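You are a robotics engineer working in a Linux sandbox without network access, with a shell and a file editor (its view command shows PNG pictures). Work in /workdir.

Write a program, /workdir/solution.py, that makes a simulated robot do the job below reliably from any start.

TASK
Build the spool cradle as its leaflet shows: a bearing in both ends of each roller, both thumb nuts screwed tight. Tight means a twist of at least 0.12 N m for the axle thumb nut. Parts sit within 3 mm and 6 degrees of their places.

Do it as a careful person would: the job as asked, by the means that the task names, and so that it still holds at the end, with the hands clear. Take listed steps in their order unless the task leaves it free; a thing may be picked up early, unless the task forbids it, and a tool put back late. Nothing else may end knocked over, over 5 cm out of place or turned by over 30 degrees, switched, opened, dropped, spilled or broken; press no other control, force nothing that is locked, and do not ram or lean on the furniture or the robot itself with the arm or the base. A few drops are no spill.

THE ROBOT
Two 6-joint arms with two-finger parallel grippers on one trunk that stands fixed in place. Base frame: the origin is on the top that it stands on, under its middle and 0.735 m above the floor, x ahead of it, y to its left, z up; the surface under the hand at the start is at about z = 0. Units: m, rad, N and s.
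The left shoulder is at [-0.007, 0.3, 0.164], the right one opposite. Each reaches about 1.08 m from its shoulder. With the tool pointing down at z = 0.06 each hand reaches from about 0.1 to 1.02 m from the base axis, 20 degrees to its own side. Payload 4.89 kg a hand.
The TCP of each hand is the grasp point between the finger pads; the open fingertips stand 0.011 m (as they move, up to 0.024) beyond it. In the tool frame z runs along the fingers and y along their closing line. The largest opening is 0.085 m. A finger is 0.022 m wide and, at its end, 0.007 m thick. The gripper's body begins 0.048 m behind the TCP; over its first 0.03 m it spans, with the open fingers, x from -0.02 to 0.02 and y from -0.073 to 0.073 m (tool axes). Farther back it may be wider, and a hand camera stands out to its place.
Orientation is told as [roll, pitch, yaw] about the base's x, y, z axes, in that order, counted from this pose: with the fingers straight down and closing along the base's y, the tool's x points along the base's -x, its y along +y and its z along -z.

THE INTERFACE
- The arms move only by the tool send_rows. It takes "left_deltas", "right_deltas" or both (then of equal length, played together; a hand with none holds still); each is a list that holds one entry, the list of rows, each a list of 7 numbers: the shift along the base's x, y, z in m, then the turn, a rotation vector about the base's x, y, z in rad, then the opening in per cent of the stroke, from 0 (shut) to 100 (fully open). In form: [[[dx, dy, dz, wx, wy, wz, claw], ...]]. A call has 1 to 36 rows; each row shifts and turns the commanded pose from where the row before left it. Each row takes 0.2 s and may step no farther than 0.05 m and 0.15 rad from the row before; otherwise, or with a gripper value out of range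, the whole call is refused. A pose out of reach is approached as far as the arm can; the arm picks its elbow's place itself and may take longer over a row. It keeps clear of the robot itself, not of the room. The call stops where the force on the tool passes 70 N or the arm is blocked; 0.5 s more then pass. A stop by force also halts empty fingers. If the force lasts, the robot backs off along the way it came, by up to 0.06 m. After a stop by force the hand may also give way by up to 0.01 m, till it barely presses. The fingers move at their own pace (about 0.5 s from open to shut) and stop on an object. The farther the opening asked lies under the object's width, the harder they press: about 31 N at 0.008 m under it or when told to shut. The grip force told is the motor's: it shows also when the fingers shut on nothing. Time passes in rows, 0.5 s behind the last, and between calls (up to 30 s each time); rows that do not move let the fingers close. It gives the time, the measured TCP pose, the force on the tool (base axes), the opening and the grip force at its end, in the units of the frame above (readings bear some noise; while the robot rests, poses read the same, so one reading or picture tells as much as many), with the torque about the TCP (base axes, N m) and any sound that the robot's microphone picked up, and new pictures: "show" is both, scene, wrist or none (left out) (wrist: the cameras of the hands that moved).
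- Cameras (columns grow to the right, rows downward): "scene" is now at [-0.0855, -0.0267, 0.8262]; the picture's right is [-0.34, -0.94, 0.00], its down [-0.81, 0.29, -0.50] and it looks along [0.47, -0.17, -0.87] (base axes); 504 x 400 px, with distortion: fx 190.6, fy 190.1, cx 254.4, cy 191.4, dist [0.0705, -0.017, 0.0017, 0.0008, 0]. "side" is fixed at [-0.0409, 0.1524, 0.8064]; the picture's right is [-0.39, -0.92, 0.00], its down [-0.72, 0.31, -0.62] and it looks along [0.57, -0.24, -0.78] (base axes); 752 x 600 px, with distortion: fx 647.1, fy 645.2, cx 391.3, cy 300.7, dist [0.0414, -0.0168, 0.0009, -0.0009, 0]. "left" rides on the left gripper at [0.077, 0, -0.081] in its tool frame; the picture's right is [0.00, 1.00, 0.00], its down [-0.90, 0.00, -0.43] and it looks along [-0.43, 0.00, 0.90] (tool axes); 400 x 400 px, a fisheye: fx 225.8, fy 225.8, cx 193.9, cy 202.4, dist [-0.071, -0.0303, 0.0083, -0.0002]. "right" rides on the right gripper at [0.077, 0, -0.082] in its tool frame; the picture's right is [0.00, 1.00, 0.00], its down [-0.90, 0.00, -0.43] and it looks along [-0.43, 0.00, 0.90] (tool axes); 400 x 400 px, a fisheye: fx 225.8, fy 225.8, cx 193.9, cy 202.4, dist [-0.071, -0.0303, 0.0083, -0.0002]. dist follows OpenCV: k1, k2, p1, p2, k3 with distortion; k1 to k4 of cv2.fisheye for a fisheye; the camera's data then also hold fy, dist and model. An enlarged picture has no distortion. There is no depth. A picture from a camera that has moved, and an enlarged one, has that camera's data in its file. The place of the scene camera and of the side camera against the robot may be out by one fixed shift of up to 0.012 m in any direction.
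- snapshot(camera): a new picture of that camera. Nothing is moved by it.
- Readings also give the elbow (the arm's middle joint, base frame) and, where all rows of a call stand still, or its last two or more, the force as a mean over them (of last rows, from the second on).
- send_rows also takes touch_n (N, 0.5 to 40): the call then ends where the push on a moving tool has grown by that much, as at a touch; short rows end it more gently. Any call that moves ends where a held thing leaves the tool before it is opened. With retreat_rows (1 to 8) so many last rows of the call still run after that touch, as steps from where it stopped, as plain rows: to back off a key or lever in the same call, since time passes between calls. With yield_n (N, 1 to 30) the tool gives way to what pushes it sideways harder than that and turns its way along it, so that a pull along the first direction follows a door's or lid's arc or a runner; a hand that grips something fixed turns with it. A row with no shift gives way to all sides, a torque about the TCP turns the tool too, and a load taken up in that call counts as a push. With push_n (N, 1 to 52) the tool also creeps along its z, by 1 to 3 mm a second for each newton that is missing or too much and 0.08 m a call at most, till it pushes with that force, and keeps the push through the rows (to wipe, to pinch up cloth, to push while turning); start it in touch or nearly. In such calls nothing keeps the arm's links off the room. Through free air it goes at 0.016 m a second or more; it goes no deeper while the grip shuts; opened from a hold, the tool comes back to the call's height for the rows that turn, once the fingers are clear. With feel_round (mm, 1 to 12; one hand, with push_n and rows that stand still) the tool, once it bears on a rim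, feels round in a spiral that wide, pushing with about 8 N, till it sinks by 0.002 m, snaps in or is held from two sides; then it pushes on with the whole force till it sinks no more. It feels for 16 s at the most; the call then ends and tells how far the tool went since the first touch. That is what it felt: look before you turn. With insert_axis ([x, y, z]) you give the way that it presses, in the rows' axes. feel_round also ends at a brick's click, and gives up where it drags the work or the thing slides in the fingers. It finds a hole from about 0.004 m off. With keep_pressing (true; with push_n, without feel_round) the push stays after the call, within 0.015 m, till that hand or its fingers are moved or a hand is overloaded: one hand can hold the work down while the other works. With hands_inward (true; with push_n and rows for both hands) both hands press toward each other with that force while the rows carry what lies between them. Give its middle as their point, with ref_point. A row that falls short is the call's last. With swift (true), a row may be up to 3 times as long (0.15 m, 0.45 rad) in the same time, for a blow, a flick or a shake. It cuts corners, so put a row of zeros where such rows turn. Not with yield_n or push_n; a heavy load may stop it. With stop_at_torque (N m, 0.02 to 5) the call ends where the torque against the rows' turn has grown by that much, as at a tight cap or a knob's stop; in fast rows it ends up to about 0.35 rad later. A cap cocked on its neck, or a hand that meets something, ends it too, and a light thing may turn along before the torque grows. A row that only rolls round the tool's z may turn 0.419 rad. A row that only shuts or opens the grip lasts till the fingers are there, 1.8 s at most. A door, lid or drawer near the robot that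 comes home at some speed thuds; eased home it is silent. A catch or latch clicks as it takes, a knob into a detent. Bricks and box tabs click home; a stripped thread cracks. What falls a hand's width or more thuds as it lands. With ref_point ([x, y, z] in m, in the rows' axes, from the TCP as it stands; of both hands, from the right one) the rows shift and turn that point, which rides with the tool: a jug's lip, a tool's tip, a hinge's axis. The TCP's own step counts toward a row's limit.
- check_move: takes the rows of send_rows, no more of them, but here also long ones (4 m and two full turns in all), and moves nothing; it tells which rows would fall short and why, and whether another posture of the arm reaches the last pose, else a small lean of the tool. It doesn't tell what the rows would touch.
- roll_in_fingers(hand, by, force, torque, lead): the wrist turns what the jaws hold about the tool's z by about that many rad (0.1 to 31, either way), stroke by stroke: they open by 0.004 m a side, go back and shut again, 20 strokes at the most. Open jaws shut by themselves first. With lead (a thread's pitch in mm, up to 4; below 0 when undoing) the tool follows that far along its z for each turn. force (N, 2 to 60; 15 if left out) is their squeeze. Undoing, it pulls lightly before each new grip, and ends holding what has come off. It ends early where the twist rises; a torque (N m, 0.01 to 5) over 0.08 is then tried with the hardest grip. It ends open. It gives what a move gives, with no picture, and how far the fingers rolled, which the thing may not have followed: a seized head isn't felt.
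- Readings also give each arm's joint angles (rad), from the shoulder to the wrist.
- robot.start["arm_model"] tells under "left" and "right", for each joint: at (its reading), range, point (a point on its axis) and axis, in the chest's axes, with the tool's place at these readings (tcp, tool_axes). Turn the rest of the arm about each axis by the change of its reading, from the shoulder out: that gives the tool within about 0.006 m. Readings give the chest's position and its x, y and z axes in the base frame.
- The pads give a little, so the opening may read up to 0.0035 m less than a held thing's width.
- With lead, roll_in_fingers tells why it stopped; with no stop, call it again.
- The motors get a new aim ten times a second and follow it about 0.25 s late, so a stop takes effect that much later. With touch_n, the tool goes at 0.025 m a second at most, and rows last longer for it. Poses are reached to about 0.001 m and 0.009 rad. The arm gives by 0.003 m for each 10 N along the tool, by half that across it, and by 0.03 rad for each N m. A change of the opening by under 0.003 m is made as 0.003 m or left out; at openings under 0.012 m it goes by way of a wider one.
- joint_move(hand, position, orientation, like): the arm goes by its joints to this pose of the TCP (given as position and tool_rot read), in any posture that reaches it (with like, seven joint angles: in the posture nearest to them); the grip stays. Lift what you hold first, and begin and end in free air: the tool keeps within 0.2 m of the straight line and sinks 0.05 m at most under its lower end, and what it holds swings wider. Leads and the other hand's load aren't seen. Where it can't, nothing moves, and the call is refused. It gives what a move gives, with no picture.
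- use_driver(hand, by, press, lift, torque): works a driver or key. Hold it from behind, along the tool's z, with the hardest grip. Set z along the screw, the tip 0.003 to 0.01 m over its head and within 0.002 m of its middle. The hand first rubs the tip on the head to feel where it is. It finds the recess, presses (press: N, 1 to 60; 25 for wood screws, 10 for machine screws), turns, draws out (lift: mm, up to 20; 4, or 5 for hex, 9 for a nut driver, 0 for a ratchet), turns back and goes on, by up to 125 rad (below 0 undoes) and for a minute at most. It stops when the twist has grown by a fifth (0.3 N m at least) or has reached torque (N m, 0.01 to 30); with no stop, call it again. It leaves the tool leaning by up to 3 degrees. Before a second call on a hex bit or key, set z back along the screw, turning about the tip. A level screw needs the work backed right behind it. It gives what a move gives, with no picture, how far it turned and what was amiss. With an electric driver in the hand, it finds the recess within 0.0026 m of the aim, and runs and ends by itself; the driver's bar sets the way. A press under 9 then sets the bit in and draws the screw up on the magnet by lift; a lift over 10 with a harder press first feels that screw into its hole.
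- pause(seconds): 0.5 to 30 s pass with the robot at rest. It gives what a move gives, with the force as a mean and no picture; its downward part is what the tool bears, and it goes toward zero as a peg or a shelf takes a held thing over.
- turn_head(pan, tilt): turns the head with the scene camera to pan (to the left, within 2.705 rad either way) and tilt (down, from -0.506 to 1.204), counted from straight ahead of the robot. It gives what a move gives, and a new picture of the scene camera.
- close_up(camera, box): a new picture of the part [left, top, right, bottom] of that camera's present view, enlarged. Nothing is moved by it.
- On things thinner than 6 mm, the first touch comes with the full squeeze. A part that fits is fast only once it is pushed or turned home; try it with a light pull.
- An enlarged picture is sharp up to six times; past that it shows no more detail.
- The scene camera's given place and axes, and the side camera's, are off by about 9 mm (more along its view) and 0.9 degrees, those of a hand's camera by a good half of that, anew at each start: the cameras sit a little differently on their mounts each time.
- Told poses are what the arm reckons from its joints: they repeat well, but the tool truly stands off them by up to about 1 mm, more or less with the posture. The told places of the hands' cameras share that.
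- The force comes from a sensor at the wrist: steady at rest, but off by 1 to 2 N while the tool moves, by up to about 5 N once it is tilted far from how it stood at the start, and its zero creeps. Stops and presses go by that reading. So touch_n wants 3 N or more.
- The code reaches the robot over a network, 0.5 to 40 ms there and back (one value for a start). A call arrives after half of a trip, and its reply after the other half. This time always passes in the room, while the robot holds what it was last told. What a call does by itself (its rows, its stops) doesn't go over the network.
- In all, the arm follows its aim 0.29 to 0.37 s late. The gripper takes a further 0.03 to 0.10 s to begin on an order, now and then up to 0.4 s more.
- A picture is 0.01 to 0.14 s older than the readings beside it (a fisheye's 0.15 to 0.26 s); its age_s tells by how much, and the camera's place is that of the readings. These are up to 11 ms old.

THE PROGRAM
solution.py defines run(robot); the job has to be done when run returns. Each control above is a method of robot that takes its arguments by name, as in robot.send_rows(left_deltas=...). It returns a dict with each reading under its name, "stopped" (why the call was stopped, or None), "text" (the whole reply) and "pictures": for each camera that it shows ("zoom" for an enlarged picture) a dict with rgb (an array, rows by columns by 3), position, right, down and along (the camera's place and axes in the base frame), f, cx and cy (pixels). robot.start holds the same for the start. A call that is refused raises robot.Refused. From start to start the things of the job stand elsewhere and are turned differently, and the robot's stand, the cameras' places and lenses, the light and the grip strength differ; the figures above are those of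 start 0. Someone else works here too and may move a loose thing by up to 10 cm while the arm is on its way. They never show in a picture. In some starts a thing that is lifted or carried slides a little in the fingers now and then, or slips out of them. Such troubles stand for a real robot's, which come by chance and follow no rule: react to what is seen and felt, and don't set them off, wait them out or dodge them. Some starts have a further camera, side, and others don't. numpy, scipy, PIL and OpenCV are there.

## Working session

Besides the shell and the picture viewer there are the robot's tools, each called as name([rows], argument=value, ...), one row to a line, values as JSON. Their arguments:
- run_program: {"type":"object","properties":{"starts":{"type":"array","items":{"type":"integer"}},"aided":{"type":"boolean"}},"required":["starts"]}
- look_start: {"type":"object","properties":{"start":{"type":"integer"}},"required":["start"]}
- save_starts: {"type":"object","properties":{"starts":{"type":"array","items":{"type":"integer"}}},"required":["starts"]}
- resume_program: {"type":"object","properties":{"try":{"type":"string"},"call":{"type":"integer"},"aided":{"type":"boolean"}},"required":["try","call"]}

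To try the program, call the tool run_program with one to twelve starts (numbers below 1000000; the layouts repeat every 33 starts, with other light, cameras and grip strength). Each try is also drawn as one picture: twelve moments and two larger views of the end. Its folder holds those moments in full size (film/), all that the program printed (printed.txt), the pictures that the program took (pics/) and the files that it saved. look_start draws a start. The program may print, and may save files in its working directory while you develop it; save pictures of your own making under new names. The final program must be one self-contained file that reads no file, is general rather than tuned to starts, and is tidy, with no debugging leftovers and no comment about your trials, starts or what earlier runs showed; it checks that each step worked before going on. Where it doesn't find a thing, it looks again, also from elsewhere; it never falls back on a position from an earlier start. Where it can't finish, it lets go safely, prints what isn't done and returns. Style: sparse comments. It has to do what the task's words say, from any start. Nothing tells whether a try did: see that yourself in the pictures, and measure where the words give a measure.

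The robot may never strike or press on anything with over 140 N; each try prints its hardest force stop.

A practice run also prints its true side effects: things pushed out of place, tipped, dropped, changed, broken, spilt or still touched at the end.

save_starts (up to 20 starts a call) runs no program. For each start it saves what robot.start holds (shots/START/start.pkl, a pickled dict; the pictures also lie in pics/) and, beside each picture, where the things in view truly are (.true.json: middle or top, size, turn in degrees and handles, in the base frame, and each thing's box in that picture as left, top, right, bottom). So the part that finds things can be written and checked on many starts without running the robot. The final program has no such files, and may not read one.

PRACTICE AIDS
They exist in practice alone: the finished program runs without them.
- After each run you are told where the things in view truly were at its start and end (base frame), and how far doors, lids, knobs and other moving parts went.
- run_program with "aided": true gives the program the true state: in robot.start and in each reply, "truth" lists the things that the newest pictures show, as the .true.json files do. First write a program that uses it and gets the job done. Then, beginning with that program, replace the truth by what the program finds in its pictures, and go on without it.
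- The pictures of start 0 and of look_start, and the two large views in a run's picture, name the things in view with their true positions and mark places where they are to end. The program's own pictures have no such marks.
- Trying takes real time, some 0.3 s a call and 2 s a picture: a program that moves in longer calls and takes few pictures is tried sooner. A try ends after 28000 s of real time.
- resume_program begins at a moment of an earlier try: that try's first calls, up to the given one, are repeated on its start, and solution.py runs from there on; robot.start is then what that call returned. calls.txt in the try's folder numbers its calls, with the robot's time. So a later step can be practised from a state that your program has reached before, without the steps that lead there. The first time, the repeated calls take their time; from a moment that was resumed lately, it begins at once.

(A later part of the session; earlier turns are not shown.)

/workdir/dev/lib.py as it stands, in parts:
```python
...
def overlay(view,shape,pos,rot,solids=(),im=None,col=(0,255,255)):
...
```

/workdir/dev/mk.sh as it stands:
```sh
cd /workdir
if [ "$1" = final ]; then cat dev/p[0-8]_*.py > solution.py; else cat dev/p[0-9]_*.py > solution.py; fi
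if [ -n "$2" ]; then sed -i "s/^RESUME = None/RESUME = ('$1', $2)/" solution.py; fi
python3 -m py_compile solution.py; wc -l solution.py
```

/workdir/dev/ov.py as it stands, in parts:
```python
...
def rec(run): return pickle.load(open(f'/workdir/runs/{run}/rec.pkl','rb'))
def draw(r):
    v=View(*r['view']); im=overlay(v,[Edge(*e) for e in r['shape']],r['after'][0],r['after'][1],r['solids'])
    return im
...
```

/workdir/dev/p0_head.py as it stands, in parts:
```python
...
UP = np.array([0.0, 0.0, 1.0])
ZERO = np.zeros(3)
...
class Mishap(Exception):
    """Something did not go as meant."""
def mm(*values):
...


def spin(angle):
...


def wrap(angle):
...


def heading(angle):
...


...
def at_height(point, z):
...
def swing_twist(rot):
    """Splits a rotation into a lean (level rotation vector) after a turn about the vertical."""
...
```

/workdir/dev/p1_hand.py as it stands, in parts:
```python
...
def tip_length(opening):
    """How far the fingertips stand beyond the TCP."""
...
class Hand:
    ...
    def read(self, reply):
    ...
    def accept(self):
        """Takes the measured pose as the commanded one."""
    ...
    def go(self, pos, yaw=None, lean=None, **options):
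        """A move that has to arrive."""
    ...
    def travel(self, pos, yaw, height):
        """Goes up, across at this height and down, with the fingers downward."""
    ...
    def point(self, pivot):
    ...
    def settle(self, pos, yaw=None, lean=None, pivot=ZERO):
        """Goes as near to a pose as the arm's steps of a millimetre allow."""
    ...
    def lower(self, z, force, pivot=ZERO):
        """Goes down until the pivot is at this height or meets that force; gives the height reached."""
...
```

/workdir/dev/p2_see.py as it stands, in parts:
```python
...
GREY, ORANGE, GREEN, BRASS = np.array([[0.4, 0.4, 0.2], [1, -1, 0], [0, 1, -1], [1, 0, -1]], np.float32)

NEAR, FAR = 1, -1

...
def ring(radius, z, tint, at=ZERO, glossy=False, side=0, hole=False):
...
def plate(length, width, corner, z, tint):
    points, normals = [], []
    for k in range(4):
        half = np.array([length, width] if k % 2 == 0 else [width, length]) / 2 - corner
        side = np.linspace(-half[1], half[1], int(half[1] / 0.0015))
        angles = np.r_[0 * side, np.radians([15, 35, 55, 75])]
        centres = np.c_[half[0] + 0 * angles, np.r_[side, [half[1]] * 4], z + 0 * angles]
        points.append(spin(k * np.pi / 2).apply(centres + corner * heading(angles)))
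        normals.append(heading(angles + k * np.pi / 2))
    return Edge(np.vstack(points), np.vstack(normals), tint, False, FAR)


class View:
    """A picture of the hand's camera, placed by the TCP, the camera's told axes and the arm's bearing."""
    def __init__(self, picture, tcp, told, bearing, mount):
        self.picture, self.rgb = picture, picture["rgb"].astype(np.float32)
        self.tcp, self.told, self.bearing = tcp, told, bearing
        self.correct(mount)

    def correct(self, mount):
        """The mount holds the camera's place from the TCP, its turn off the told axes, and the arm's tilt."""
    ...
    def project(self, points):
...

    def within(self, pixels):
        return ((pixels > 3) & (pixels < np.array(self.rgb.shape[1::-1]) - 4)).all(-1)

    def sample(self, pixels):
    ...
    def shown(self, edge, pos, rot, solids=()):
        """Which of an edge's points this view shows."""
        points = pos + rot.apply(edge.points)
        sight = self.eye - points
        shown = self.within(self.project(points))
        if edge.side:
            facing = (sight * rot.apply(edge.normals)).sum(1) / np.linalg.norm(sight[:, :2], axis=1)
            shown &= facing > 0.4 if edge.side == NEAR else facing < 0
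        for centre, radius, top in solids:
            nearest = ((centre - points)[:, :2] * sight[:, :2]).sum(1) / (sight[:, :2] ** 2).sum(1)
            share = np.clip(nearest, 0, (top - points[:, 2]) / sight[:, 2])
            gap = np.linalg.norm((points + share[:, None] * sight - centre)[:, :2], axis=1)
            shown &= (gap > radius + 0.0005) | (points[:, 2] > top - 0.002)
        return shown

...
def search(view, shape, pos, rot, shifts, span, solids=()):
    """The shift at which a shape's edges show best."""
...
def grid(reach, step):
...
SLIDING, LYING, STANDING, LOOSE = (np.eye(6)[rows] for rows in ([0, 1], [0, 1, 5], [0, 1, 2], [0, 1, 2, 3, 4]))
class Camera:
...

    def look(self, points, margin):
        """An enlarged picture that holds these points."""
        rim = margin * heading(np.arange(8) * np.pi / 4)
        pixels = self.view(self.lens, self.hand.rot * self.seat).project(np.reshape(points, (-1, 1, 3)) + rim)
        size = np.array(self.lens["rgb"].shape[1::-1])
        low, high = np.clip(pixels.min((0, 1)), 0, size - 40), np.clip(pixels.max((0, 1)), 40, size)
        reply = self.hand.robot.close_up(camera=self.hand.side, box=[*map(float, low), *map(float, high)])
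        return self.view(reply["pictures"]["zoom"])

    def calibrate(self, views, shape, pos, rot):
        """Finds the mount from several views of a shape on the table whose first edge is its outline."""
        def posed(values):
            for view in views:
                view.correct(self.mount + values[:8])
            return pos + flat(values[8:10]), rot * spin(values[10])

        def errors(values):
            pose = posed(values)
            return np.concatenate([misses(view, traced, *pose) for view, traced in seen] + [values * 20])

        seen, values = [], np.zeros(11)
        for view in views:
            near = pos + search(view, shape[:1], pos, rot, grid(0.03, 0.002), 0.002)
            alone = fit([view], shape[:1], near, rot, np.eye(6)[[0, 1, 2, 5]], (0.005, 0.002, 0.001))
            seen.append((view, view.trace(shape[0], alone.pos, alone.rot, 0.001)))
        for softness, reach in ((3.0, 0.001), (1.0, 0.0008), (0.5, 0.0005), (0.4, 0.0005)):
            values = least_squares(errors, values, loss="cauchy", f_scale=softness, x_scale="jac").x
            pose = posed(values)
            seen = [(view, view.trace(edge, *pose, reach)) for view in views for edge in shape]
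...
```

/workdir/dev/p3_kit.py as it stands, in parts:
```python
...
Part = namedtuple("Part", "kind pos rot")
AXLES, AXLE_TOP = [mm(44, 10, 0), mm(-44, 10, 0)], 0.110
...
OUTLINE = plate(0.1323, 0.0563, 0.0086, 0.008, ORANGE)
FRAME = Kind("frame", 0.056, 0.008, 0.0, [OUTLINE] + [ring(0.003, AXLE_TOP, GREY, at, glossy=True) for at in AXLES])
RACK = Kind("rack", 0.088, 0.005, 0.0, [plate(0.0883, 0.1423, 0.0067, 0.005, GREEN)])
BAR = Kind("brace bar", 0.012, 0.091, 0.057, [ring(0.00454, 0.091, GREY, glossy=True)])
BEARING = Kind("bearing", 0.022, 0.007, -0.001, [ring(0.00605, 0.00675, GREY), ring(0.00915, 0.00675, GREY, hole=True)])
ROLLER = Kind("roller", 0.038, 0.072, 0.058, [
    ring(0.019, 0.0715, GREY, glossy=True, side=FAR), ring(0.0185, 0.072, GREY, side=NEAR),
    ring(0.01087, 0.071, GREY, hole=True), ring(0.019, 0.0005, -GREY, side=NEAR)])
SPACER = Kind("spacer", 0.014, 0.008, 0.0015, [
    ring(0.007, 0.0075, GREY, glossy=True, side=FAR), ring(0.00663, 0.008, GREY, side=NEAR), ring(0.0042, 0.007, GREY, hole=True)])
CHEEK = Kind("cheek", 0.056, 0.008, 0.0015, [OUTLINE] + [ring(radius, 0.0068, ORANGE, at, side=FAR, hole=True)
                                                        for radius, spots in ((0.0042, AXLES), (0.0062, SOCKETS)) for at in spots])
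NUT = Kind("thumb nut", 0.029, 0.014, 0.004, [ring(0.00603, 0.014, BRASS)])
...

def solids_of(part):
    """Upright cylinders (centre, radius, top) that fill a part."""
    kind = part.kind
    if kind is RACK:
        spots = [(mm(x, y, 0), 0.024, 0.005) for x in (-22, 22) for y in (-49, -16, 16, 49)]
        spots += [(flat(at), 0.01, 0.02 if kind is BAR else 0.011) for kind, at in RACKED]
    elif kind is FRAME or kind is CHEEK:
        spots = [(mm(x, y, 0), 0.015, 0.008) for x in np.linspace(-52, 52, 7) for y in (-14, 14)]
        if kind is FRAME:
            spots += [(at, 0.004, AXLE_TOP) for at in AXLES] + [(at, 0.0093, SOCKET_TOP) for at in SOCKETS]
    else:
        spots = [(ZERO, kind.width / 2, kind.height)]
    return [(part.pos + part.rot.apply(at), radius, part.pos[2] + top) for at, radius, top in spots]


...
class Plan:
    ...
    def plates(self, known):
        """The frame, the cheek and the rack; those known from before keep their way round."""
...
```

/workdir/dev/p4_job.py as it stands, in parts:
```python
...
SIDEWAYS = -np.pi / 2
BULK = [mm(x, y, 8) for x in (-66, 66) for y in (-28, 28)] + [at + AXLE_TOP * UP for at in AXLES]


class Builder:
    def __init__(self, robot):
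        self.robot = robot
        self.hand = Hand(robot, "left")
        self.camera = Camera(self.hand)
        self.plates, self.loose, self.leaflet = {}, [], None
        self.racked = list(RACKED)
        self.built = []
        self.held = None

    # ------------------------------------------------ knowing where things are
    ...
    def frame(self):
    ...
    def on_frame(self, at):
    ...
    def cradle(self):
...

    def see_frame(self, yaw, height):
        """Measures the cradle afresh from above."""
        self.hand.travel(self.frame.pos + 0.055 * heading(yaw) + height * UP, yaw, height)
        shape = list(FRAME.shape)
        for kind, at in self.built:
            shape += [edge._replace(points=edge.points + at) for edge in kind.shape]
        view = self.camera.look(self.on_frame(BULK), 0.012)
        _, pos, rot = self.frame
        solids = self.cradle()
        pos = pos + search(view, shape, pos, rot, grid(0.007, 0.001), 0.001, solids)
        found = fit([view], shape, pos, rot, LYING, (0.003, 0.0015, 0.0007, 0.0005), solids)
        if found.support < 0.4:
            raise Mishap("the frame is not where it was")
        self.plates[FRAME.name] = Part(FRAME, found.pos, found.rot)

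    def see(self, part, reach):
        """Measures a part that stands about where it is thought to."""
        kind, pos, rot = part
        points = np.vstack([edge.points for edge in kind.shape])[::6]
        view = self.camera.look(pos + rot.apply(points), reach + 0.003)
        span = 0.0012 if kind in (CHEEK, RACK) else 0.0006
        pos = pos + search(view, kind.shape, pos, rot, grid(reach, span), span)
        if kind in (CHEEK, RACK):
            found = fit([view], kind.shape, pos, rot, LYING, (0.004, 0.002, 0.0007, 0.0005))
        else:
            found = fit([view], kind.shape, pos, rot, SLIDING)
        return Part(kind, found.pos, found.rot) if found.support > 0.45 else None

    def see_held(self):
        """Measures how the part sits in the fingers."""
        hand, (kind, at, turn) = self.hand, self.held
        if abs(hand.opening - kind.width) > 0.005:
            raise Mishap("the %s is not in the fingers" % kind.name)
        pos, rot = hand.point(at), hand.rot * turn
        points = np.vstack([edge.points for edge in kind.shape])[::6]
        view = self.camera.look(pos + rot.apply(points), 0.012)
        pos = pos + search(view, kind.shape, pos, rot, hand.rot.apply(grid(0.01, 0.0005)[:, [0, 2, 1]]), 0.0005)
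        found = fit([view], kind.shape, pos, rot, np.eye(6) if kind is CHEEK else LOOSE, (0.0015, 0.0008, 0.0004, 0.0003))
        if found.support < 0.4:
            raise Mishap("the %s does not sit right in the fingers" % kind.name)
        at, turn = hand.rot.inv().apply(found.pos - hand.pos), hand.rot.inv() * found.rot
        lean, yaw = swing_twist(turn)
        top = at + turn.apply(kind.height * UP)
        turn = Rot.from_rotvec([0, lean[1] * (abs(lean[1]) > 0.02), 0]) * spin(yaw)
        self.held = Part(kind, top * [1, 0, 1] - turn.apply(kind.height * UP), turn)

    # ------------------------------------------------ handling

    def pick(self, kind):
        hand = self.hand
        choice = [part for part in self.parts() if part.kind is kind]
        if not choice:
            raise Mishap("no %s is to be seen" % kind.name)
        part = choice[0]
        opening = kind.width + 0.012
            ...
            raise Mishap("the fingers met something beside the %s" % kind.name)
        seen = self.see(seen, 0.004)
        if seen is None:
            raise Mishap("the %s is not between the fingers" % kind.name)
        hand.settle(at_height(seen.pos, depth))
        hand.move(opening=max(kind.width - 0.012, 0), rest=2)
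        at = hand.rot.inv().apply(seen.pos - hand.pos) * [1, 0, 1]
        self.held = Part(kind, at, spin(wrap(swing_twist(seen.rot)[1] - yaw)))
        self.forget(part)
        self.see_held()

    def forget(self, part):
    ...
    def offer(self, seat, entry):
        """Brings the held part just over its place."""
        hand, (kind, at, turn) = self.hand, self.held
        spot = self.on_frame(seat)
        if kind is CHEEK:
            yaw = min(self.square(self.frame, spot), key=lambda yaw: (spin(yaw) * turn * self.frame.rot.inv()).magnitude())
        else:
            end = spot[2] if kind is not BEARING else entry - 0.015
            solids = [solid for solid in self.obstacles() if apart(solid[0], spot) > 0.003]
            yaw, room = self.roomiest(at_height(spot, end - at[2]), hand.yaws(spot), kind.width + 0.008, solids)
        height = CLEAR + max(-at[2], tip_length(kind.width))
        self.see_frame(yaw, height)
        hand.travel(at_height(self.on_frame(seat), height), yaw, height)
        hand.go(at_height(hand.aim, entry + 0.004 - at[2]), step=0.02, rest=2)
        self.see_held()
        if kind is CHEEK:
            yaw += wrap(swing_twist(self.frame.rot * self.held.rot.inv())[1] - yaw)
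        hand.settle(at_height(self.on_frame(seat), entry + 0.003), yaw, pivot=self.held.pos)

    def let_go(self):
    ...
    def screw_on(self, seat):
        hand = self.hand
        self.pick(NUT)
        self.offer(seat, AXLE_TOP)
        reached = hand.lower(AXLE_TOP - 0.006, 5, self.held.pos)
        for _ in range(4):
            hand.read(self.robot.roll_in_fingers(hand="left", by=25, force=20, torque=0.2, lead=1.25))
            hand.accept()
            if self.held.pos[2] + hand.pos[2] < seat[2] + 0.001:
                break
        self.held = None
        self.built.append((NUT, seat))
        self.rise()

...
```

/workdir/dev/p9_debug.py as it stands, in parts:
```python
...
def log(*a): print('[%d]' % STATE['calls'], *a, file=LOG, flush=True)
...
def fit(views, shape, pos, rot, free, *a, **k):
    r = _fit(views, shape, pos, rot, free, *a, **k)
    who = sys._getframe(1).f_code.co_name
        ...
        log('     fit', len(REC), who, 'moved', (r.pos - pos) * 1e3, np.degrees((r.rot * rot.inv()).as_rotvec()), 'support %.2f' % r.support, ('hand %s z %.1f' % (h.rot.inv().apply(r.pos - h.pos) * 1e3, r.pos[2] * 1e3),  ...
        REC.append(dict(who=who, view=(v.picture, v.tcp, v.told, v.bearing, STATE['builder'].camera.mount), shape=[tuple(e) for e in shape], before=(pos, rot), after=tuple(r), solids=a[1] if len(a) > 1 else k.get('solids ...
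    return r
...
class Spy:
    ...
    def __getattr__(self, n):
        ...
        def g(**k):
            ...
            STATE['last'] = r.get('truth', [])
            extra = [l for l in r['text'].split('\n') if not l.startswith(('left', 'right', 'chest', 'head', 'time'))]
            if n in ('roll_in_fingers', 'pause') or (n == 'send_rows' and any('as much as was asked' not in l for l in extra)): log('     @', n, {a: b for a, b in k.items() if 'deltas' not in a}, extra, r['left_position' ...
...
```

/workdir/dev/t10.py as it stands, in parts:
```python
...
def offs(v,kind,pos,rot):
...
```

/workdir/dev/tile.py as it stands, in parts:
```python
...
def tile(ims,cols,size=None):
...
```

View /tmp/t.png

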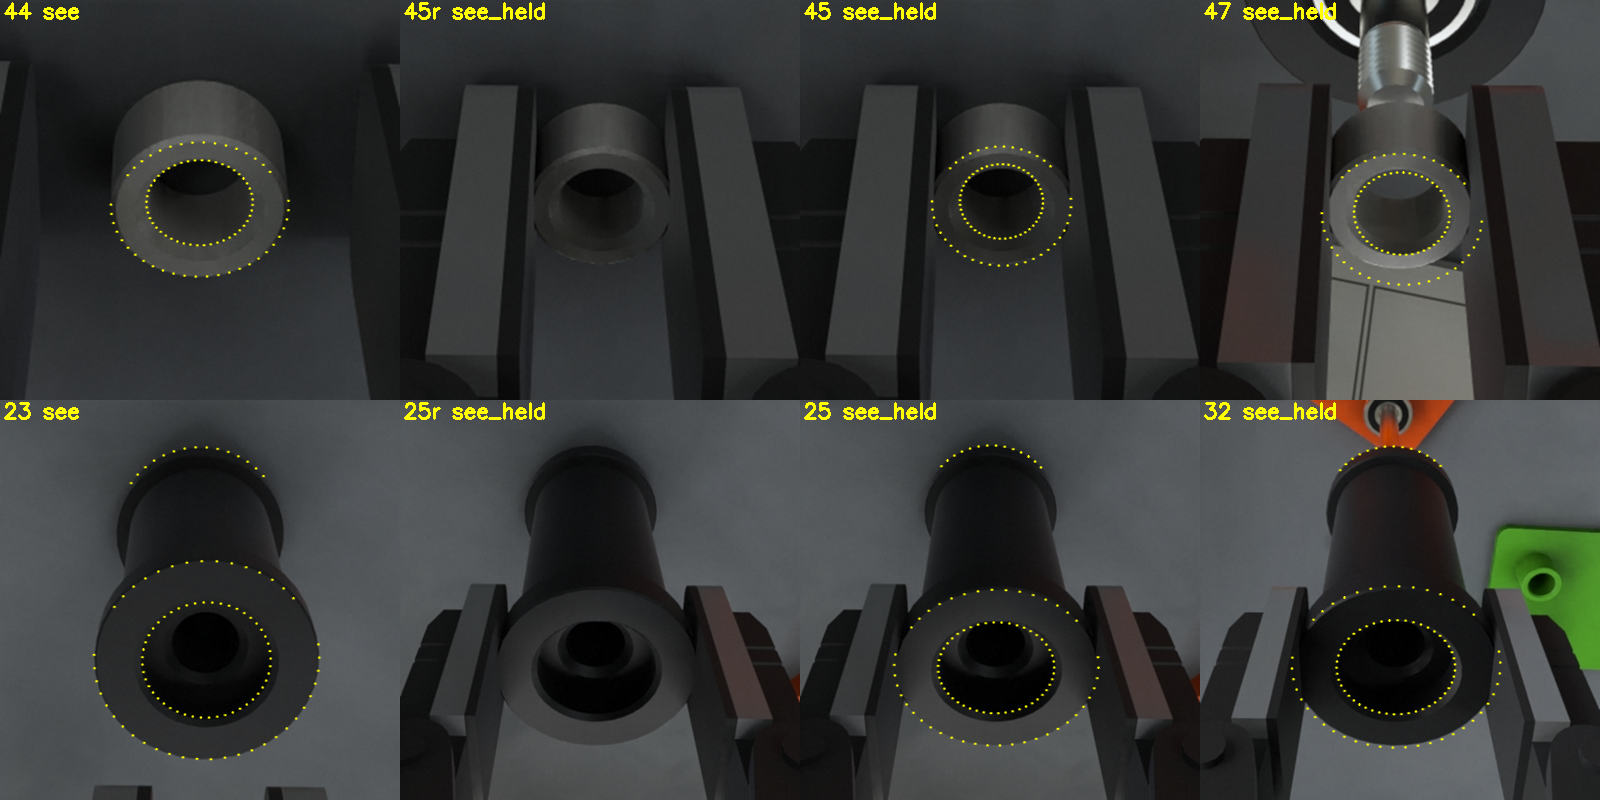

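```bash
cd /workdir/dev; python3 - <<'E'
s=open('p3_kit.py').read()
s=s.replace("ring(0.00663, 0.008, GREY, side=NEAR), ring(0.0042, 0.007, GREY, hole=True)])","ring(0.007, 0.0005, GREY, glossy=True, side=NEAR),\n    ring(0.0042, 0.007, GREY, glossy=True, hole=True)])")
open('p3_kit.py','w').write(s)
E
cat > t11.py <<'E'
from lib import *
from ov import rec
from t10 import offs
KINDS=[BAR,BEARING,ROLLER,SPACER,CHEEK,NUT]
def kind_of(r):
    z=r['shape'][0][0][0][2]; rad=np.hypot(*r['shape'][0][0][0][:2])
    return min(KINDS,key=lambda k:abs(k.shape[0].points[0][2]-z)+abs(np.hypot(*k.shape[0].points[0][:2])-rad))
R=rec(sys.argv[1]); ims=[]; at=None
for i,r in enumerate(R):
    if r['who']=='see':
        k=kind_of(r); v=View(*r['view']); pos=r['before'][0]; span=.0005
        pos=pos+search(v,k.shape,pos,r['before'][1],grid(.003,span),span)
        f=fit([v],k.shape,pos,r['before'][1],SLIDING)
        hp,hr=r['hand']; at=hr.inv().apply(f.pos-hp)*[1,0,1]
        if k in (ROLLER,SPACER): print(i,'see',k.name,round(f.support,2),at*1e3,offs(v,k,f.pos,f.rot))
    if r['who']=='see_held':
        k=kind_of(r); v=View(*r['view']); hp,hr=r['hand']; pos=hp+hr.apply(at)
        pos=pos+search(v,k.shape,pos,hr,np.arange(-.012,.006,.0002)[:,None]*UP,.0004)
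        A=fit([v],k.shape,pos,hr,np.eye(6)[[1,2]],(.0006,.0004,.0003)); B=fit([v],k.shape,A.pos,hr,LOOSE,(.001,.0006,.0004,.0003))
        print(i,k.name,'at',at*1e3,'A %.2f'%A.support,hr.inv().apply(A.pos-hp)*1e3,'B %.2f'%B.support,hr.inv().apply(B.pos-hp)*1e3,np.degrees((hr.inv()*B.rot).as_rotvec())[:2], offs(v,k,A.pos,A.rot) if k in (ROLLER,SPACER) else '')
        if k in (ROLLER,SPACER): ims.append(overlay(v,k.shape,A.pos,A.rot,im=(255*(v.rgb[...,::-1]/255)**.6).astype('u1').copy()))
cv2.imwrite('/tmp/t.png',tile(ims[1:2]+ims[-2:],3,(530,530)))
E
python3 t11.py 016_start1
```

```text
5 brace bar at [  0.25   0.   -80.6 ] A 0.92 [  0.25  -0.06 -80.61] B 0.92 [  0.21   0.06 -80.76] [0.07 0.14] 
7 brace bar at [  0.25   0.   -80.6 ] A 1.00 [  0.25  -0.06 -80.59] B 1.00 [  0.26  -0.06 -80.6 ] [0.01 0.  ] 
10 brace bar at [  0.38   0.   -80.9 ] A 1.00 [  0.38  -0.02 -81.25] B 1.00 [  0.07  -0.22 -80.98] [-0.12 -0.01] 
12 brace bar at [  0.38   0.   -80.9 ] A 0.77 [  0.37  -0.02 -81.23] B 0.77 [  0.12   0.13 -81.  ] [ 0.1  -0.01] 
15 bearing at [ -0.12   0.   -23.3 ] A 1.00 [ -0.12  -0.07 -22.4 ] B 1.00 [ -0.41  -0.09 -22.05] [-0.08  0.01] 
17 bearing at [ -0.12   0.   -23.3 ] A 1.00 [ -0.11  -0.11 -22.02] B 1.00 [ -0.33  -0.13 -21.76] [-0.1   0.06] 
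20 bearing at [  0.17  -0.   -22.9 ] A 1.00 [  0.17  -0.04 -22.85] B 1.00 [ -0.1   -0.05 -22.54] [0.03 0.11] 
22 bearing at [  0.17  -0.   -22.9 ] A 1.00 [  0.17  -0.02 -22.79] B 1.00 [ -0.15  -0.03 -22.42] [-0.02  0.07] 
23 see roller 0.52 [   1.07    0.   -148.2 ] -0.04/0.02(100%) -0.00/0.01(100%) -0.29/0.02(100%) -0.08/0.03(93%)
24 see roller 0.66 [ -0.18  -0.   -79.7 ] -0.04/0.03(100%)  0.04/0.02(100%) -0.22/0.03(81%) -0.12/0.03(100%)
25 roller at [ -0.18  -0.   -79.7 ] A 0.54 [ -0.19  -0.03 -79.16] B 0.64 [  0.87  -0.58 -79.91] [-0.34 -0.38] -0.19/0.15(67%) -0.00/0.02(100%) -0.10/0.08(83%) -0.42/0.19(50%)
27 roller at [ -0.18  -0.   -79.7 ] A 0.54 [ -0.18  -0.08 -79.24] B 0.62 [  0.86  -0.67 -80.07] [-0.42 -0.33] -0.26/0.09(67%) -0.02/0.02(100%) -0.09/0.08(85%) -0.32/0.12(50%)
28 see roller 0.55 [  -0.44    0.   -147.91] -0.08/0.03(100%) -0.08/0.03(100%) -0.27/0.03(100%) -0.01/0.02(100%)
29 see roller 0.69 [  0.17  -0.   -81.1 ] -0.08/0.05(100%)  0.03/0.01(100%) -0.23/0.05(87%) -0.15/0.05(100%)
30 roller at [  0.17  -0.   -81.1 ] A 0.55 [  0.17   0.08 -80.28] B 0.64 [  0.21   0.   -80.06] [ 0.11 -0.32] -0.05/0.11(67%)  0.31/0.05(100%) -0.16/0.09(75%) -0.07/0.03(100%)
32 roller at [  0.17  -0.   -81.1 ] A 0.53 [  0.17   0.11 -80.43] B 0.59 [  0.02  -0.01 -79.65] [ 0.17 -0.81] -0.08/0.08(64%) -0.05/0.04(21%) -0.16/0.12(75%) -0.02/0.07(100%)
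35 bearing at [ -0.17  -0.   -22.9 ] A 1.00 [ -0.17  -0.06 -22.81] B 1.00 [ -0.52  -0.07 -22.4 ] [ 0.11 -0.63] 
37 bearing at [ -0.17  -0.   -22.9 ] A 1.00 [ -0.17  -0.08 -22.9 ] B 1.00 [ -0.36  -0.08 -22.65] [ 0.1  -0.65] 
40 bearing at [ -0.17  -0.   -22.8 ] A 1.00 [ -0.17  -0.06 -22.85] B 1.00 [ -0.43  -0.04 -22.54] [0.3  0.12] 
42 bearing at [ -0.17  -0.   -22.8 ] A 1.00 [ -0.17  -0.07 -22.82] B 1.00 [ -0.39  -0.05 -22.54] [0.26 0.01] 
43 see spacer 1.0 [  -0.75    0.   -151.8 ] -0.03/0.02(100%)  0.04/0.01(100%) -0.03/0.03(100%)
44 see spacer 0.89 [  0.38   0.   -25.3 ] -0.02/0.02(84%)  0.15/0.02(100%) -0.02/0.05(100%)
45 spacer at [  0.38   0.   -25.3 ] A 0.72 [  0.38  -0.05 -25.38] B 0.73 [ -0.69  -0.07 -24.15] [0.12 0.77]  0.02/0.13(84%)  0.19/0.02(75%) -0.01/0.02(91%)
47 spacer at [  0.38   0.   -25.3 ] A 0.78 [  0.38  -0.11 -25.38] B 0.78 [ -0.45  -0.14 -24.43] [-0.22  0.61]  0.02/0.07(84%)  0.15/0.03(81%) -0.01/0.03(83%)
```

View /tmp/t.png

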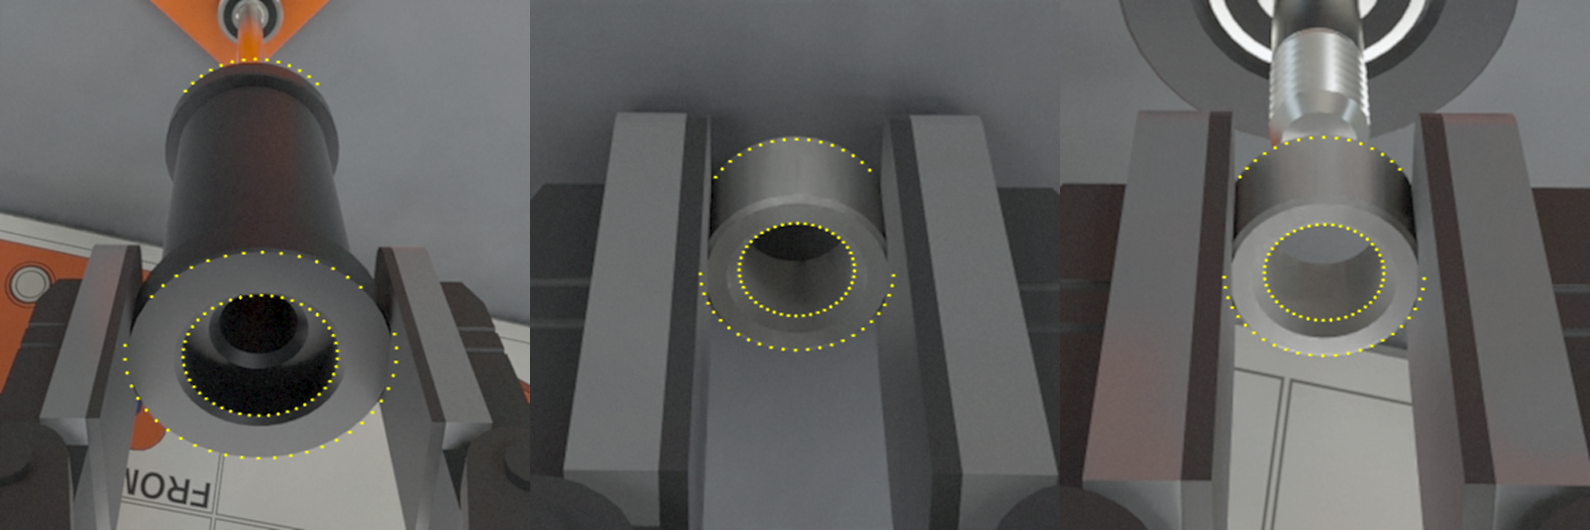

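```bash
cd /workdir/dev; python3 - <<'E'
s=open('p3_kit.py').read()
s=s.replace("0.01087","0.01113")
open('p3_kit.py','w').write(s)
s=open('p4_job.py').read()
a=s.index('        pos = pos + search(view, kind.shape, pos, rot, hand.rot.apply'); b=s.index('    # ------------------------------------------------ handling')
s=s[:a]+'''        pos = pos + search(view, kind.shape, pos, rot, hand.rot.apply(np.arange(-0.012, 0.006, 0.0002)[:, None] * UP), 0.0004)
        # Seen from one side, a shift along the fingers looks much like one across them; the first is the likelier.
        ways = turn.inv().apply([[0, 1, 0], [0, 0, 1], [-kind.height, 0, 0]])
        slid = np.c_[ways, [ZERO, ZERO, ways[0]]]
        found = fit([view], kind.shape, pos, rot, slid, (0.0008, 0.0004, 0.0003))
        loose = fit([view], kind.shape, *found[:2], np.eye(6) if kind is CHEEK else LOOSE, (0.002, 0.001, 0.0005, 0.0003))
        if kind is CHEEK or loose.support > found.support + 0.12:
            found = loose
        if found.support < 0.4:
            raise Mishap("the %s does not sit right in the fingers" % kind.name)
        at, turn = hand.rot.inv().apply(found.pos - hand.pos), hand.rot.inv() * found.rot
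        lean, yaw = swing_twist(turn)
        top = at + turn.apply(kind.height * UP)
        turn = Rot.from_rotvec([0, lean[1] * (abs(lean[1]) > 0.02), 0]) * spin(yaw)
        self.held = Part(kind, top * [1, kind is CHEEK, 1] - turn.apply(kind.height * UP), turn)

'''+s[b:]
s=s.replace('''        self.forget(part)
        self.see_held()
''','''        self.forget(part)
''')
s=s.replace('''        hand.go(at_height(hand.aim, entry + 0.004 - at[2]), step=0.02, rest=2)
        self.see_held()
        if kind is CHEEK:
            yaw += wrap(swing_twist(self.frame.rot * self.held.rot.inv())[1] - yaw)
        hand.settle(at_height(self.on_frame(seat), entry + 0.003), yaw, pivot=self.held.pos)
''','''        hand.go(at_height(hand.aim, entry + 0.012 - at[2]), step=0.02, rest=2)
        self.see_held()
        lean, twist = swing_twist(self.held.rot)
        if kind is CHEEK:
            yaw += wrap(swing_twist(self.frame.rot)[1] - twist - yaw)
        hand.settle(at_height(self.on_frame(seat), entry + 0.004), yaw, -spin(yaw).apply(lean), self.held.pos)
''')
a=s.index('        reached = hand.lower(AXLE_TOP - 0.006, 5'); b=s.index('        self.held = None\n        self.built.append((NUT')
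s=s[:a]+'''        reached = hand.lower(AXLE_TOP - 0.006, 5, self.held.pos)
        for _ in range(6):
            hand.read(self.robot.roll_in_fingers(hand="left", by=15, force=20, torque=0.2, lead=1.25))
            hand.accept()
            self.camera.look(self.on_frame(BULK), 0.01)
            if self.held.pos[2] + hand.pos[2] < seat[2] + 0.001:
                break
'''+s[b:]
open('p4_job.py','w').write(s)
s=open('p9_debug.py').read()
s=s.replace("""            extra = [l""","""            if n == 'close_up' and sys._getframe(2).f_code.co_name in ('screw_on', 'tighten'): log('      truth', [(t['name'][-5:], t['centre'], t['yaw']) for t in r.get('truth', []) if 'nut' in t['name'] or 'cradle' in t['name']])
            extra = [l""")
open('p9_debug.py','w').write(s)
E
sh mk.sh 016_start1 249
```

```text
1031 solution.py
```

resume_program(try="016_start1", call=249, aided=true)

```text
start 1: the program ran to its end; ended at 417 s after 51 calls; force stops 0; side effects: cr cheek is still touched; picture: runs/017_start1/film.png
truly, at the start (base frame, m): cradle frame middle [0.456, -0.16, 0.055], turned -135.0 degrees; sealed roller bearing middle [0.656, 0.012, 0.015], turned 168.0 degrees; sealed roller bearing middle [0.615, 0.021, 0.015], turned 168.0 degrees; sealed roller bearing middle [0.647, -0.029, 0.015], turned 168.0 degrees; sealed roller bearing middle [0.606, -0.02, 0.015], turned 168.0 degrees; flanged roller middle [0.333, -0.108, 0.036], turned -117.0 degrees; axle spacer middle [0.567, -0.17, 0.004], turned -30.0 degrees; brace bar middle [0.635, -0.083, 0.051], turned 168.0 degrees; flanged roller middle [0.312, -0.028, 0.036], turned 169.0 degrees; axle spacer middle [0.167, -0.181, 0.004], turned 98.0 degrees; brace bar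 middle [0.594, -0.075, 0.051], turned 168.0 degrees; cradle cheek middle [0.436, -0.027, 0.004], turned -173.0 degrees; axle thumb nut middle [0.179, -0.058, 0.007], turned 76.0 degrees; axle thumb nut middle [0.253, -0.206, 0.007], turned 168.0 degrees; spool cradle leaflet middle [0.404, -0.403, 0.133], turned 164.0 degrees; bearing rack middle [0.625, -0.031, 0.011], turned 168.0 degrees
truly, at the end (base frame, m): cradle frame middle [0.459, -0.162, 0.055], turned -136.0 degrees; sealed roller bearing middle [0.498, -0.139, 0.079], turned 115.0 degrees; sealed roller bearing middle [0.434, -0.2, 0.08], turned 129.0 degrees; sealed roller bearing middle [0.498, -0.139, 0.015], turned 105.0 degrees; sealed roller bearing middle [0.435, -0.2, 0.015], turned 126.0 degrees; flanged roller middle [0.435, -0.201, 0.047], turned -115.0 degrees; axle spacer middle [0.498, -0.139, 0.087], turned -107.0 degrees; brace bar middle [0.459, -0.141, 0.054], turned 110.0 degrees; flanged roller middle [0.498, -0.139, 0.047], turned -112.0 degrees; axle spacer middle [0.434, -0.2, 0.087], turned 177.0 degrees; brace bar middle [0.438, -0.162, 0.054], turned 79.0 degrees; cradle cheek middle [0.419, -0.202, 0.132], turned -136.0 degrees; axle thumb nut middle [0.179, -0.058, 0.007], turned 76.0 degrees; axle thumb nut middle [0.253, -0.206, 0.007], turned 168.0 degrees; spool cradle leaflet middle [0.404, -0.403, 0.133], turned 164.0 degrees; bearing rack middle [0.625, -0.031, 0.011], turned 168.0 degrees
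Not done: the frame is not where it was
```

```bash
cd /workdir; cat runs/017_start1/log.txt | cut -c1-190 | grep -v -e "see_held ->" -e "see_frame -" ; cd dev; python3 ov.py 017_start1 500 8 9 10
```

```text
[249] >> set_in spacer [44. 10. 83.] 0.1100
[249]    roomiest [ 165.  -180.    25.2] .. 0.0260 [57] -> [-2.9800, 0.0176] 
[251]      fit 0 see moved [-0.2  0.4  0. ] [0. 0. 0.] support 1.00 
[254]    lower 0.0252 5 -> 0.0255 pos [ 166.1 -181.1   25.5] aim [ 166.  -180.8   25.4] F [-0.7  0.3  0.1] open 26.4 
[255]      fit 1 see moved [0.1 0.3 0. ] [0. 0. 0.] support 0.88 
[256]    settle [ 165.7 -180.9   25.2] -> None pos [ 166.1 -181.1   25.5] aim [ 165.7 -180.9   25.2] F [-1.1  0.1  0.3] open 26.4 
[257]    roomiest [ 433.4 -199.8  108.6] .. 0.0220 [53] -> [-1.5992, 0.0219] 
[260]      fit 2 see_frame moved [0.4 0.2 0. ] [ 0.   0.  -0.5] support 0.77 
[263]      fit 3 see_held moved [-0.1 -0.  -0.1] [-0.4  0.   0. ] support 0.77 ('hand [  0.4  -0.1 -25.5] z 122.5', [([0.434, -0.2, 0.126], 0)])
[263]      fit 4 see_held moved [0.  1.  1.1] [ 0.9  0.  -0. ] support 0.76 ('hand [ -0.6  -0.1 -24.5] z 123.5', [([0.434, -0.2, 0.126], 0)])
[266]    settle [ 433.4 -200.4  114. ] -1.5992 [-0. -0. -0.] [  0.3  -0.  -25.5] -> None pos [ 433.1 -200.2  139.5] aim [ 433.5 -200.1  139.5] F [-1.  -0.4  0.4] open 14.0 
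[267]    lower 0.0800 8 [  0.3  -0.  -25.5] -> 0.0831 pos [ 433.3 -200.4  108.6] aim [ 433.5 -200.1  105.5] F [-1.8  0.1  7.4] open 14.0 
[270] >> set_in spacer [-44.  10.  83.] 0.1100
[270]    roomiest [ 565.  -170.    25.2] .. 0.0260 [57] -> [-1.1844, 0.0153] 
[272]      fit 5 see moved [0.1 0.1 0. ] [0. 0. 0.] support 1.00 
[275]    lower 0.0252 5 -> 0.0247 pos [ 566.2 -171.2   24.7] aim [ 566.4 -171.1   25.1] F [-1.  -0.6  0.2] open 26.0 
[276]      fit 6 see moved [ 0.  -0.1  0. ] [0. 0. 0.] support 0.83 
[277]    settle [ 565.9 -171.    25.2] -> None pos [ 566.2 -171.2   24.8] aim [ 566.  -171.    25.2] F [-1.3 -0.7  0.2] open 26.0 
[278]    roomiest [ 496.7 -139.2  107.8] .. 0.0220 [53] -> [-2.5219, 0.0154] 
[281]      fit 7 see_frame moved [-0.2 -0.1  0. ] [0.  0.  0.1] support 0.69 
[284]      fit 8 see_held moved [-0.1  0.   0.1] [-0.2  0.3  0. ] support 0.72 ('hand [ -0.2  -0.1 -24.9] z 122.2', [([0.498, -0.138, 0.127], 0)])
[284]      fit 9 see_held moved [1.1 0.8 1.5] [ 0.7 -1.2 -0. ] support 0.82 ('hand [ -1.6  -0.1 -23.4] z 123.7', [([0.498, -0.138, 0.127], 0)])
[285]    settle [ 496.5 -139.3  114. ] -2.5219 [-0. -0. -0.] [ -0.3  -0.  -24.9] -> None pos [ 496.4 -139.2  139.1] aim [ 496.3 -139.5  138.9] F [-0.7 -0.1 -0.1] open 14.0 
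[286]    lower 0.0800 8 [ -0.3  -0.  -24.9] -> 0.0828 pos [ 496.4 -139.7  107.7] aim [ 496.3 -139.5  104.7] F [-2.  -0.1  6.7] open 14.0 
[289] >> set_in cheek [ 0.  0. 91.] 0.1100
[289]    roomiest [434.  -28.   20.5] [-2.9845, 0.1571] 0.0680 [44] -> [-2.9845, 0.0325] 
[291]      fit 10 see moved [0.1 0.7 0. ] [ 0.   0.  -2.1] support 1.00 
[294]    lower 0.0205 5 -> 0.0208 pos [435.6 -27.6  20.8] aim [435.4 -27.3  20.6] F [-1.2 -0.4  0.3] open 68.0 
[295]      fit 11 see moved [0.3 0.4 0. ] [ 0.   0.  -0.1] support 0.99 
[296]    settle [435.2 -27.3  20.5] -> None pos [435.6 -27.6  20.9] aim [435.3 -27.3  20.5] F [-1.  -0.4  0.6] open 68.0 
[300]      fit 12 see_frame moved [0.3 0.2 0. ] [ 0.   0.  -0.3] support 0.39 
[300] !! the frame is not where it was
```

View /tmp/t.png

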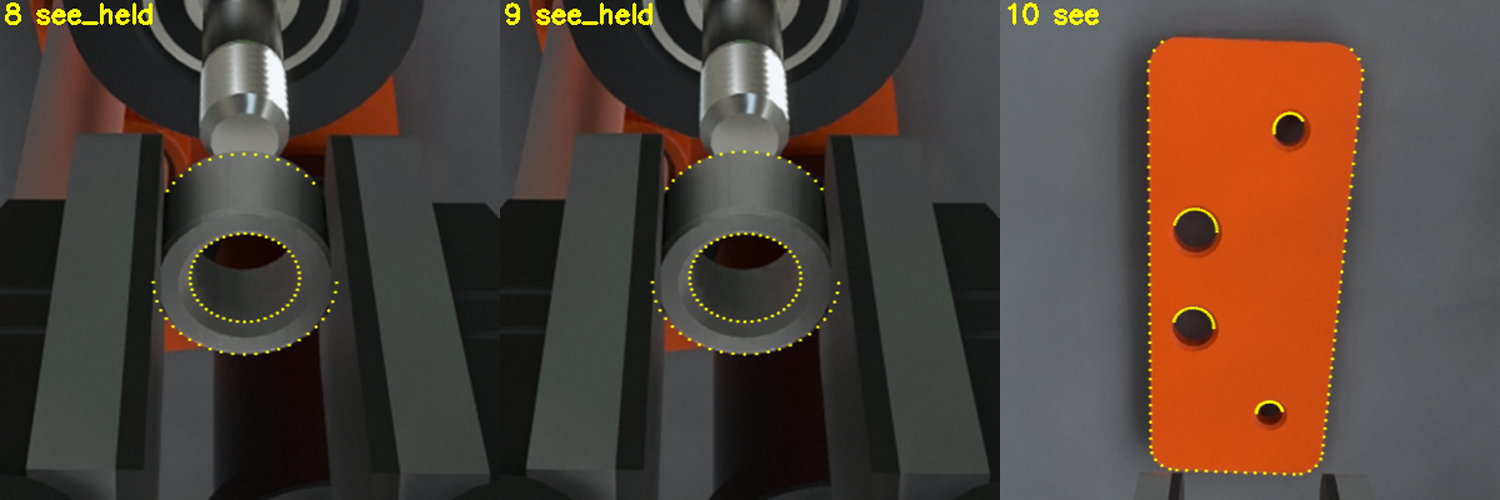

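```bash
cd /workdir/dev; python3 - <<'E'
s=open('p2_see.py').read()
s=s.replace("NEAR, FAR = 1, -1","NEAR, FAR, BEYOND = 0.4, -0.35, -0.001")
s=s.replace("np.vstack(normals), tint, False, FAR)","np.vstack(normals), tint, False, BEYOND)")
s=s.replace("shown &= facing > 0.4 if edge.side == NEAR else facing < 0","shown &= facing > edge.side if edge.side > 0 else facing < edge.side")
s=s.replace('''        self.tcp, self.told, self.bearing = tcp, told, bearing
''','''        self.tcp, self.told, self.bearing = tcp, told, bearing
        self.free = np.zeros(self.rgb.shape[:2], np.uint8)
        self.free[4:-4, 4:-4] = 1
''')
s=s.replace('''    def within(self, pixels):
        return ((pixels > 3) & (pixels < np.array(self.rgb.shape[1::-1]) - 4)).all(-1)
''','''    def cover(self, corners):
        """Sets aside what a convex body hides."""
        cv2.fillConvexPoly(self.free, cv2.convexHull(self.project(corners).clip(-1e4, 1e4).astype(np.int32)), 0)

    def within(self, pixels):
        columns, rows = np.clip(pixels, 0, np.array(self.free.shape[::-1]) - 1).astype(int).T
        return self.free[rows, columns] > 0
''')
open('p2_see.py','w').write(s)
s=open('p3_kit.py').read()
s=s.replace("at, side=FAR, hole=True","at, side=BEYOND, hole=True")
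s=s.replace("ring(0.007, 0.0005, GREY, glossy=True, side=NEAR)","ring(0.007, 0.0003, GREY, glossy=True, side=NEAR)")
s=s.replace('''def solids_of(part):''','''def box(xs, ys, zs):
    return np.array([[x, y, z] for x in xs for y in ys for z in zs])


def bulk(kind):
    """Points around a part, in its own axes."""
    if kind in (FRAME, CHEEK, RACK):
        rim = kind.shape[0].points[::4] * [1, 1, 0]
    else:
        rim = kind.width / 2 * heading(np.arange(16) * np.pi / 8)
    tips = [at + AXLE_TOP * UP for at in AXLES] if kind is FRAME else []
    return np.vstack([rim, rim + kind.height * UP, *tips])


def solids_of(part):''')
open('p3_kit.py','w').write(s)
s=open('p4_job.py').read()
s=s.replace("BULK = [mm(x, y, 8) for x in (-66, 66) for y in (-28, 28)] + [at + AXLE_TOP * UP for at in AXLES]\n","")
s=s.replace("self.on_frame(BULK)","self.on_frame(bulk(FRAME))")
a=s.index('    def see_frame'); b=s.index('    def see(self')
s=s[:a]+'''    def look(self, points, margin):
        """A close view without what the fingers and their load hide."""
        hand, view = self.hand, self.camera.look(points, margin)
        half, tip = hand.opening / 2, tip_length(hand.opening)
        for side in (1, -1):
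            view.cover(hand.point(box((-0.012, 0.012), (side * half, side * (half + 0.008)), (-tip - 0.001, 0.015))))
        view.cover(hand.point(box((-0.021, 0.021), (-0.075, 0.075), (0.025, 0.05))))
        if self.held:
            view.cover(hand.point(self.held.pos + self.held.rot.apply(1.1 * bulk(self.held.kind))))
        return view

    def see_frame(self, yaw, height):
        """Measures the cradle afresh from above."""
        _, pos, rot = self.frame
        stand = 0.055 * heading(yaw)
        if self.held and self.held.kind is CHEEK:
            stand += 0.07 * max(heading(yaw + np.pi / 2), heading(yaw - np.pi / 2), key=lambda way: way[1])
        self.hand.travel(pos + stand + height * UP, yaw, height)
        shape = FRAME.shape + [OUTLINE._replace(points=OUTLINE.points + at) for kind, at in self.built if kind is CHEEK]
        view = self.look(self.on_frame(bulk(FRAME)), 0.012)
        solids = self.cradle()
        pos = pos + search(view, shape, pos, rot, grid(0.007, 0.001), 0.001, solids)
        found = fit([view], shape, pos, rot, LYING, (0.003, 0.0015, 0.0007, 0.0005), solids)
        if found.support < 0.5:
            raise Mishap("the frame is not where it was")
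        self.plates[FRAME.name] = Part(FRAME, found.pos, found.rot)

'''+s[b:]
s=s.replace('''        points = np.vstack([edge.points for edge in kind.shape])[::6]
        view = self.camera.look(pos + rot.apply(points), reach + 0.003)''','''        view = self.look(pos + rot.apply(bulk(kind)), reach + 0.003)''')
s=s.replace('''        points = np.vstack([edge.points for edge in kind.shape])[::6]
        view = self.camera.look(pos + rot.apply(points), 0.012)''','''        view = self.camera.look(pos + rot.apply(bulk(kind)), 0.01)''')
open('p4_job.py','w').write(s)
s=open('p9_debug.py').read()
s=s.replace("call=STATE['calls'], hand=","call=STATE['calls'], free=np.packbits(v.free), hand=")
open('p9_debug.py','w').write(s)
s=open('ov.py').read()
s=s.replace("v=View(*r['view']); im=","v=view_of(r); im=").replace("def draw(r):","""def view_of(r):
    v=View(*r['view'])
    if 'free' in r: v.free=np.unpackbits(r['free'])[:v.free.size].reshape(v.free.shape)
    return v
def draw(r):""")
open('ov.py','w').write(s)
E
ls ../runs/017_start1; sh mk.sh 017_start1 289
```

```text
calls.txt
film
film.png
log.txt
pics
printed.txt
rec.pkl
solution.py
state_249.pkl
state_270.pkl
state_289.pkl
1061 solution.py
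```

resume_program(try="017_start1", call=289, aided=true)

```text
start 1: the program ran to its end; ended at 823 s after 63 calls; force stops 0; side effects: cr nut1 is still touched; picture: runs/018_start1/film.png
truly, at the start (base frame, m): cradle frame middle [0.456, -0.16, 0.055], turned -135.0 degrees; sealed roller bearing middle [0.656, 0.012, 0.015], turned 168.0 degrees; sealed roller bearing middle [0.615, 0.021, 0.015], turned 168.0 degrees; sealed roller bearing middle [0.647, -0.029, 0.015], turned 168.0 degrees; sealed roller bearing middle [0.606, -0.02, 0.015], turned 168.0 degrees; flanged roller middle [0.333, -0.108, 0.036], turned -117.0 degrees; axle spacer middle [0.567, -0.17, 0.004], turned -30.0 degrees; brace bar middle [0.635, -0.083, 0.051], turned 168.0 degrees; flanged roller middle [0.312, -0.028, 0.036], turned 169.0 degrees; axle spacer middle [0.167, -0.181, 0.004], turned 98.0 degrees; brace bar middle [0.594, -0.075, 0.051], turned 168.0 degrees; cradle cheek middle [0.436, -0.027, 0.004], turned -173.0 degrees; axle thumb nut middle [0.179, -0.058, 0.007], turned 76.0 degrees; axle thumb nut middle [0.253, -0.206, 0.007], turned 168.0 degrees; spool cradle leaflet middle [0.404, -0.403, 0.133], turned 164.0 degrees; bearing rack middle [0.625, -0.031, 0.011], turned 168.0 degrees
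truly, at the end (base frame, m): cradle frame middle [0.453, -0.244, 0.055], turned 102.0 degrees; sealed roller bearing middle [0.452, -0.289, 0.079], turned -7.0 degrees; sealed roller bearing middle [0.434, -0.203, 0.079], turned 7.0 degrees; flanged roller middle [0.433, -0.203, 0.047], turned 124.0 degrees; axle spacer middle [0.452, -0.288, 0.087], turned 131.0 degrees; brace bar middle [0.47, -0.255, 0.054], turned -13.0 degrees; flanged roller middle [0.452, -0.289, 0.047], turned 133.0 degrees; brace bar middle [0.464, -0.226, 0.054], turned -44.0 degrees; cradle cheek middle [0.453, -0.243, 0.095], turned 102.0 degrees; axle thumb nut middle [0.434, -0.203, 0.107], turned -40.0 degrees; axle thumb nut middle [0.464, -0.218, 0.135], turned 173.0 degrees; spool cradle leaflet middle [0.4, -0.412, 0.133], turned 165.0 degrees; bearing rack middle [0.625, -0.031, 0.011], turned 168.0 degrees; bed probe middle [0.826, -0.005, 0.01], turned -180.0 degrees
Not done: the frame is not where it was
```

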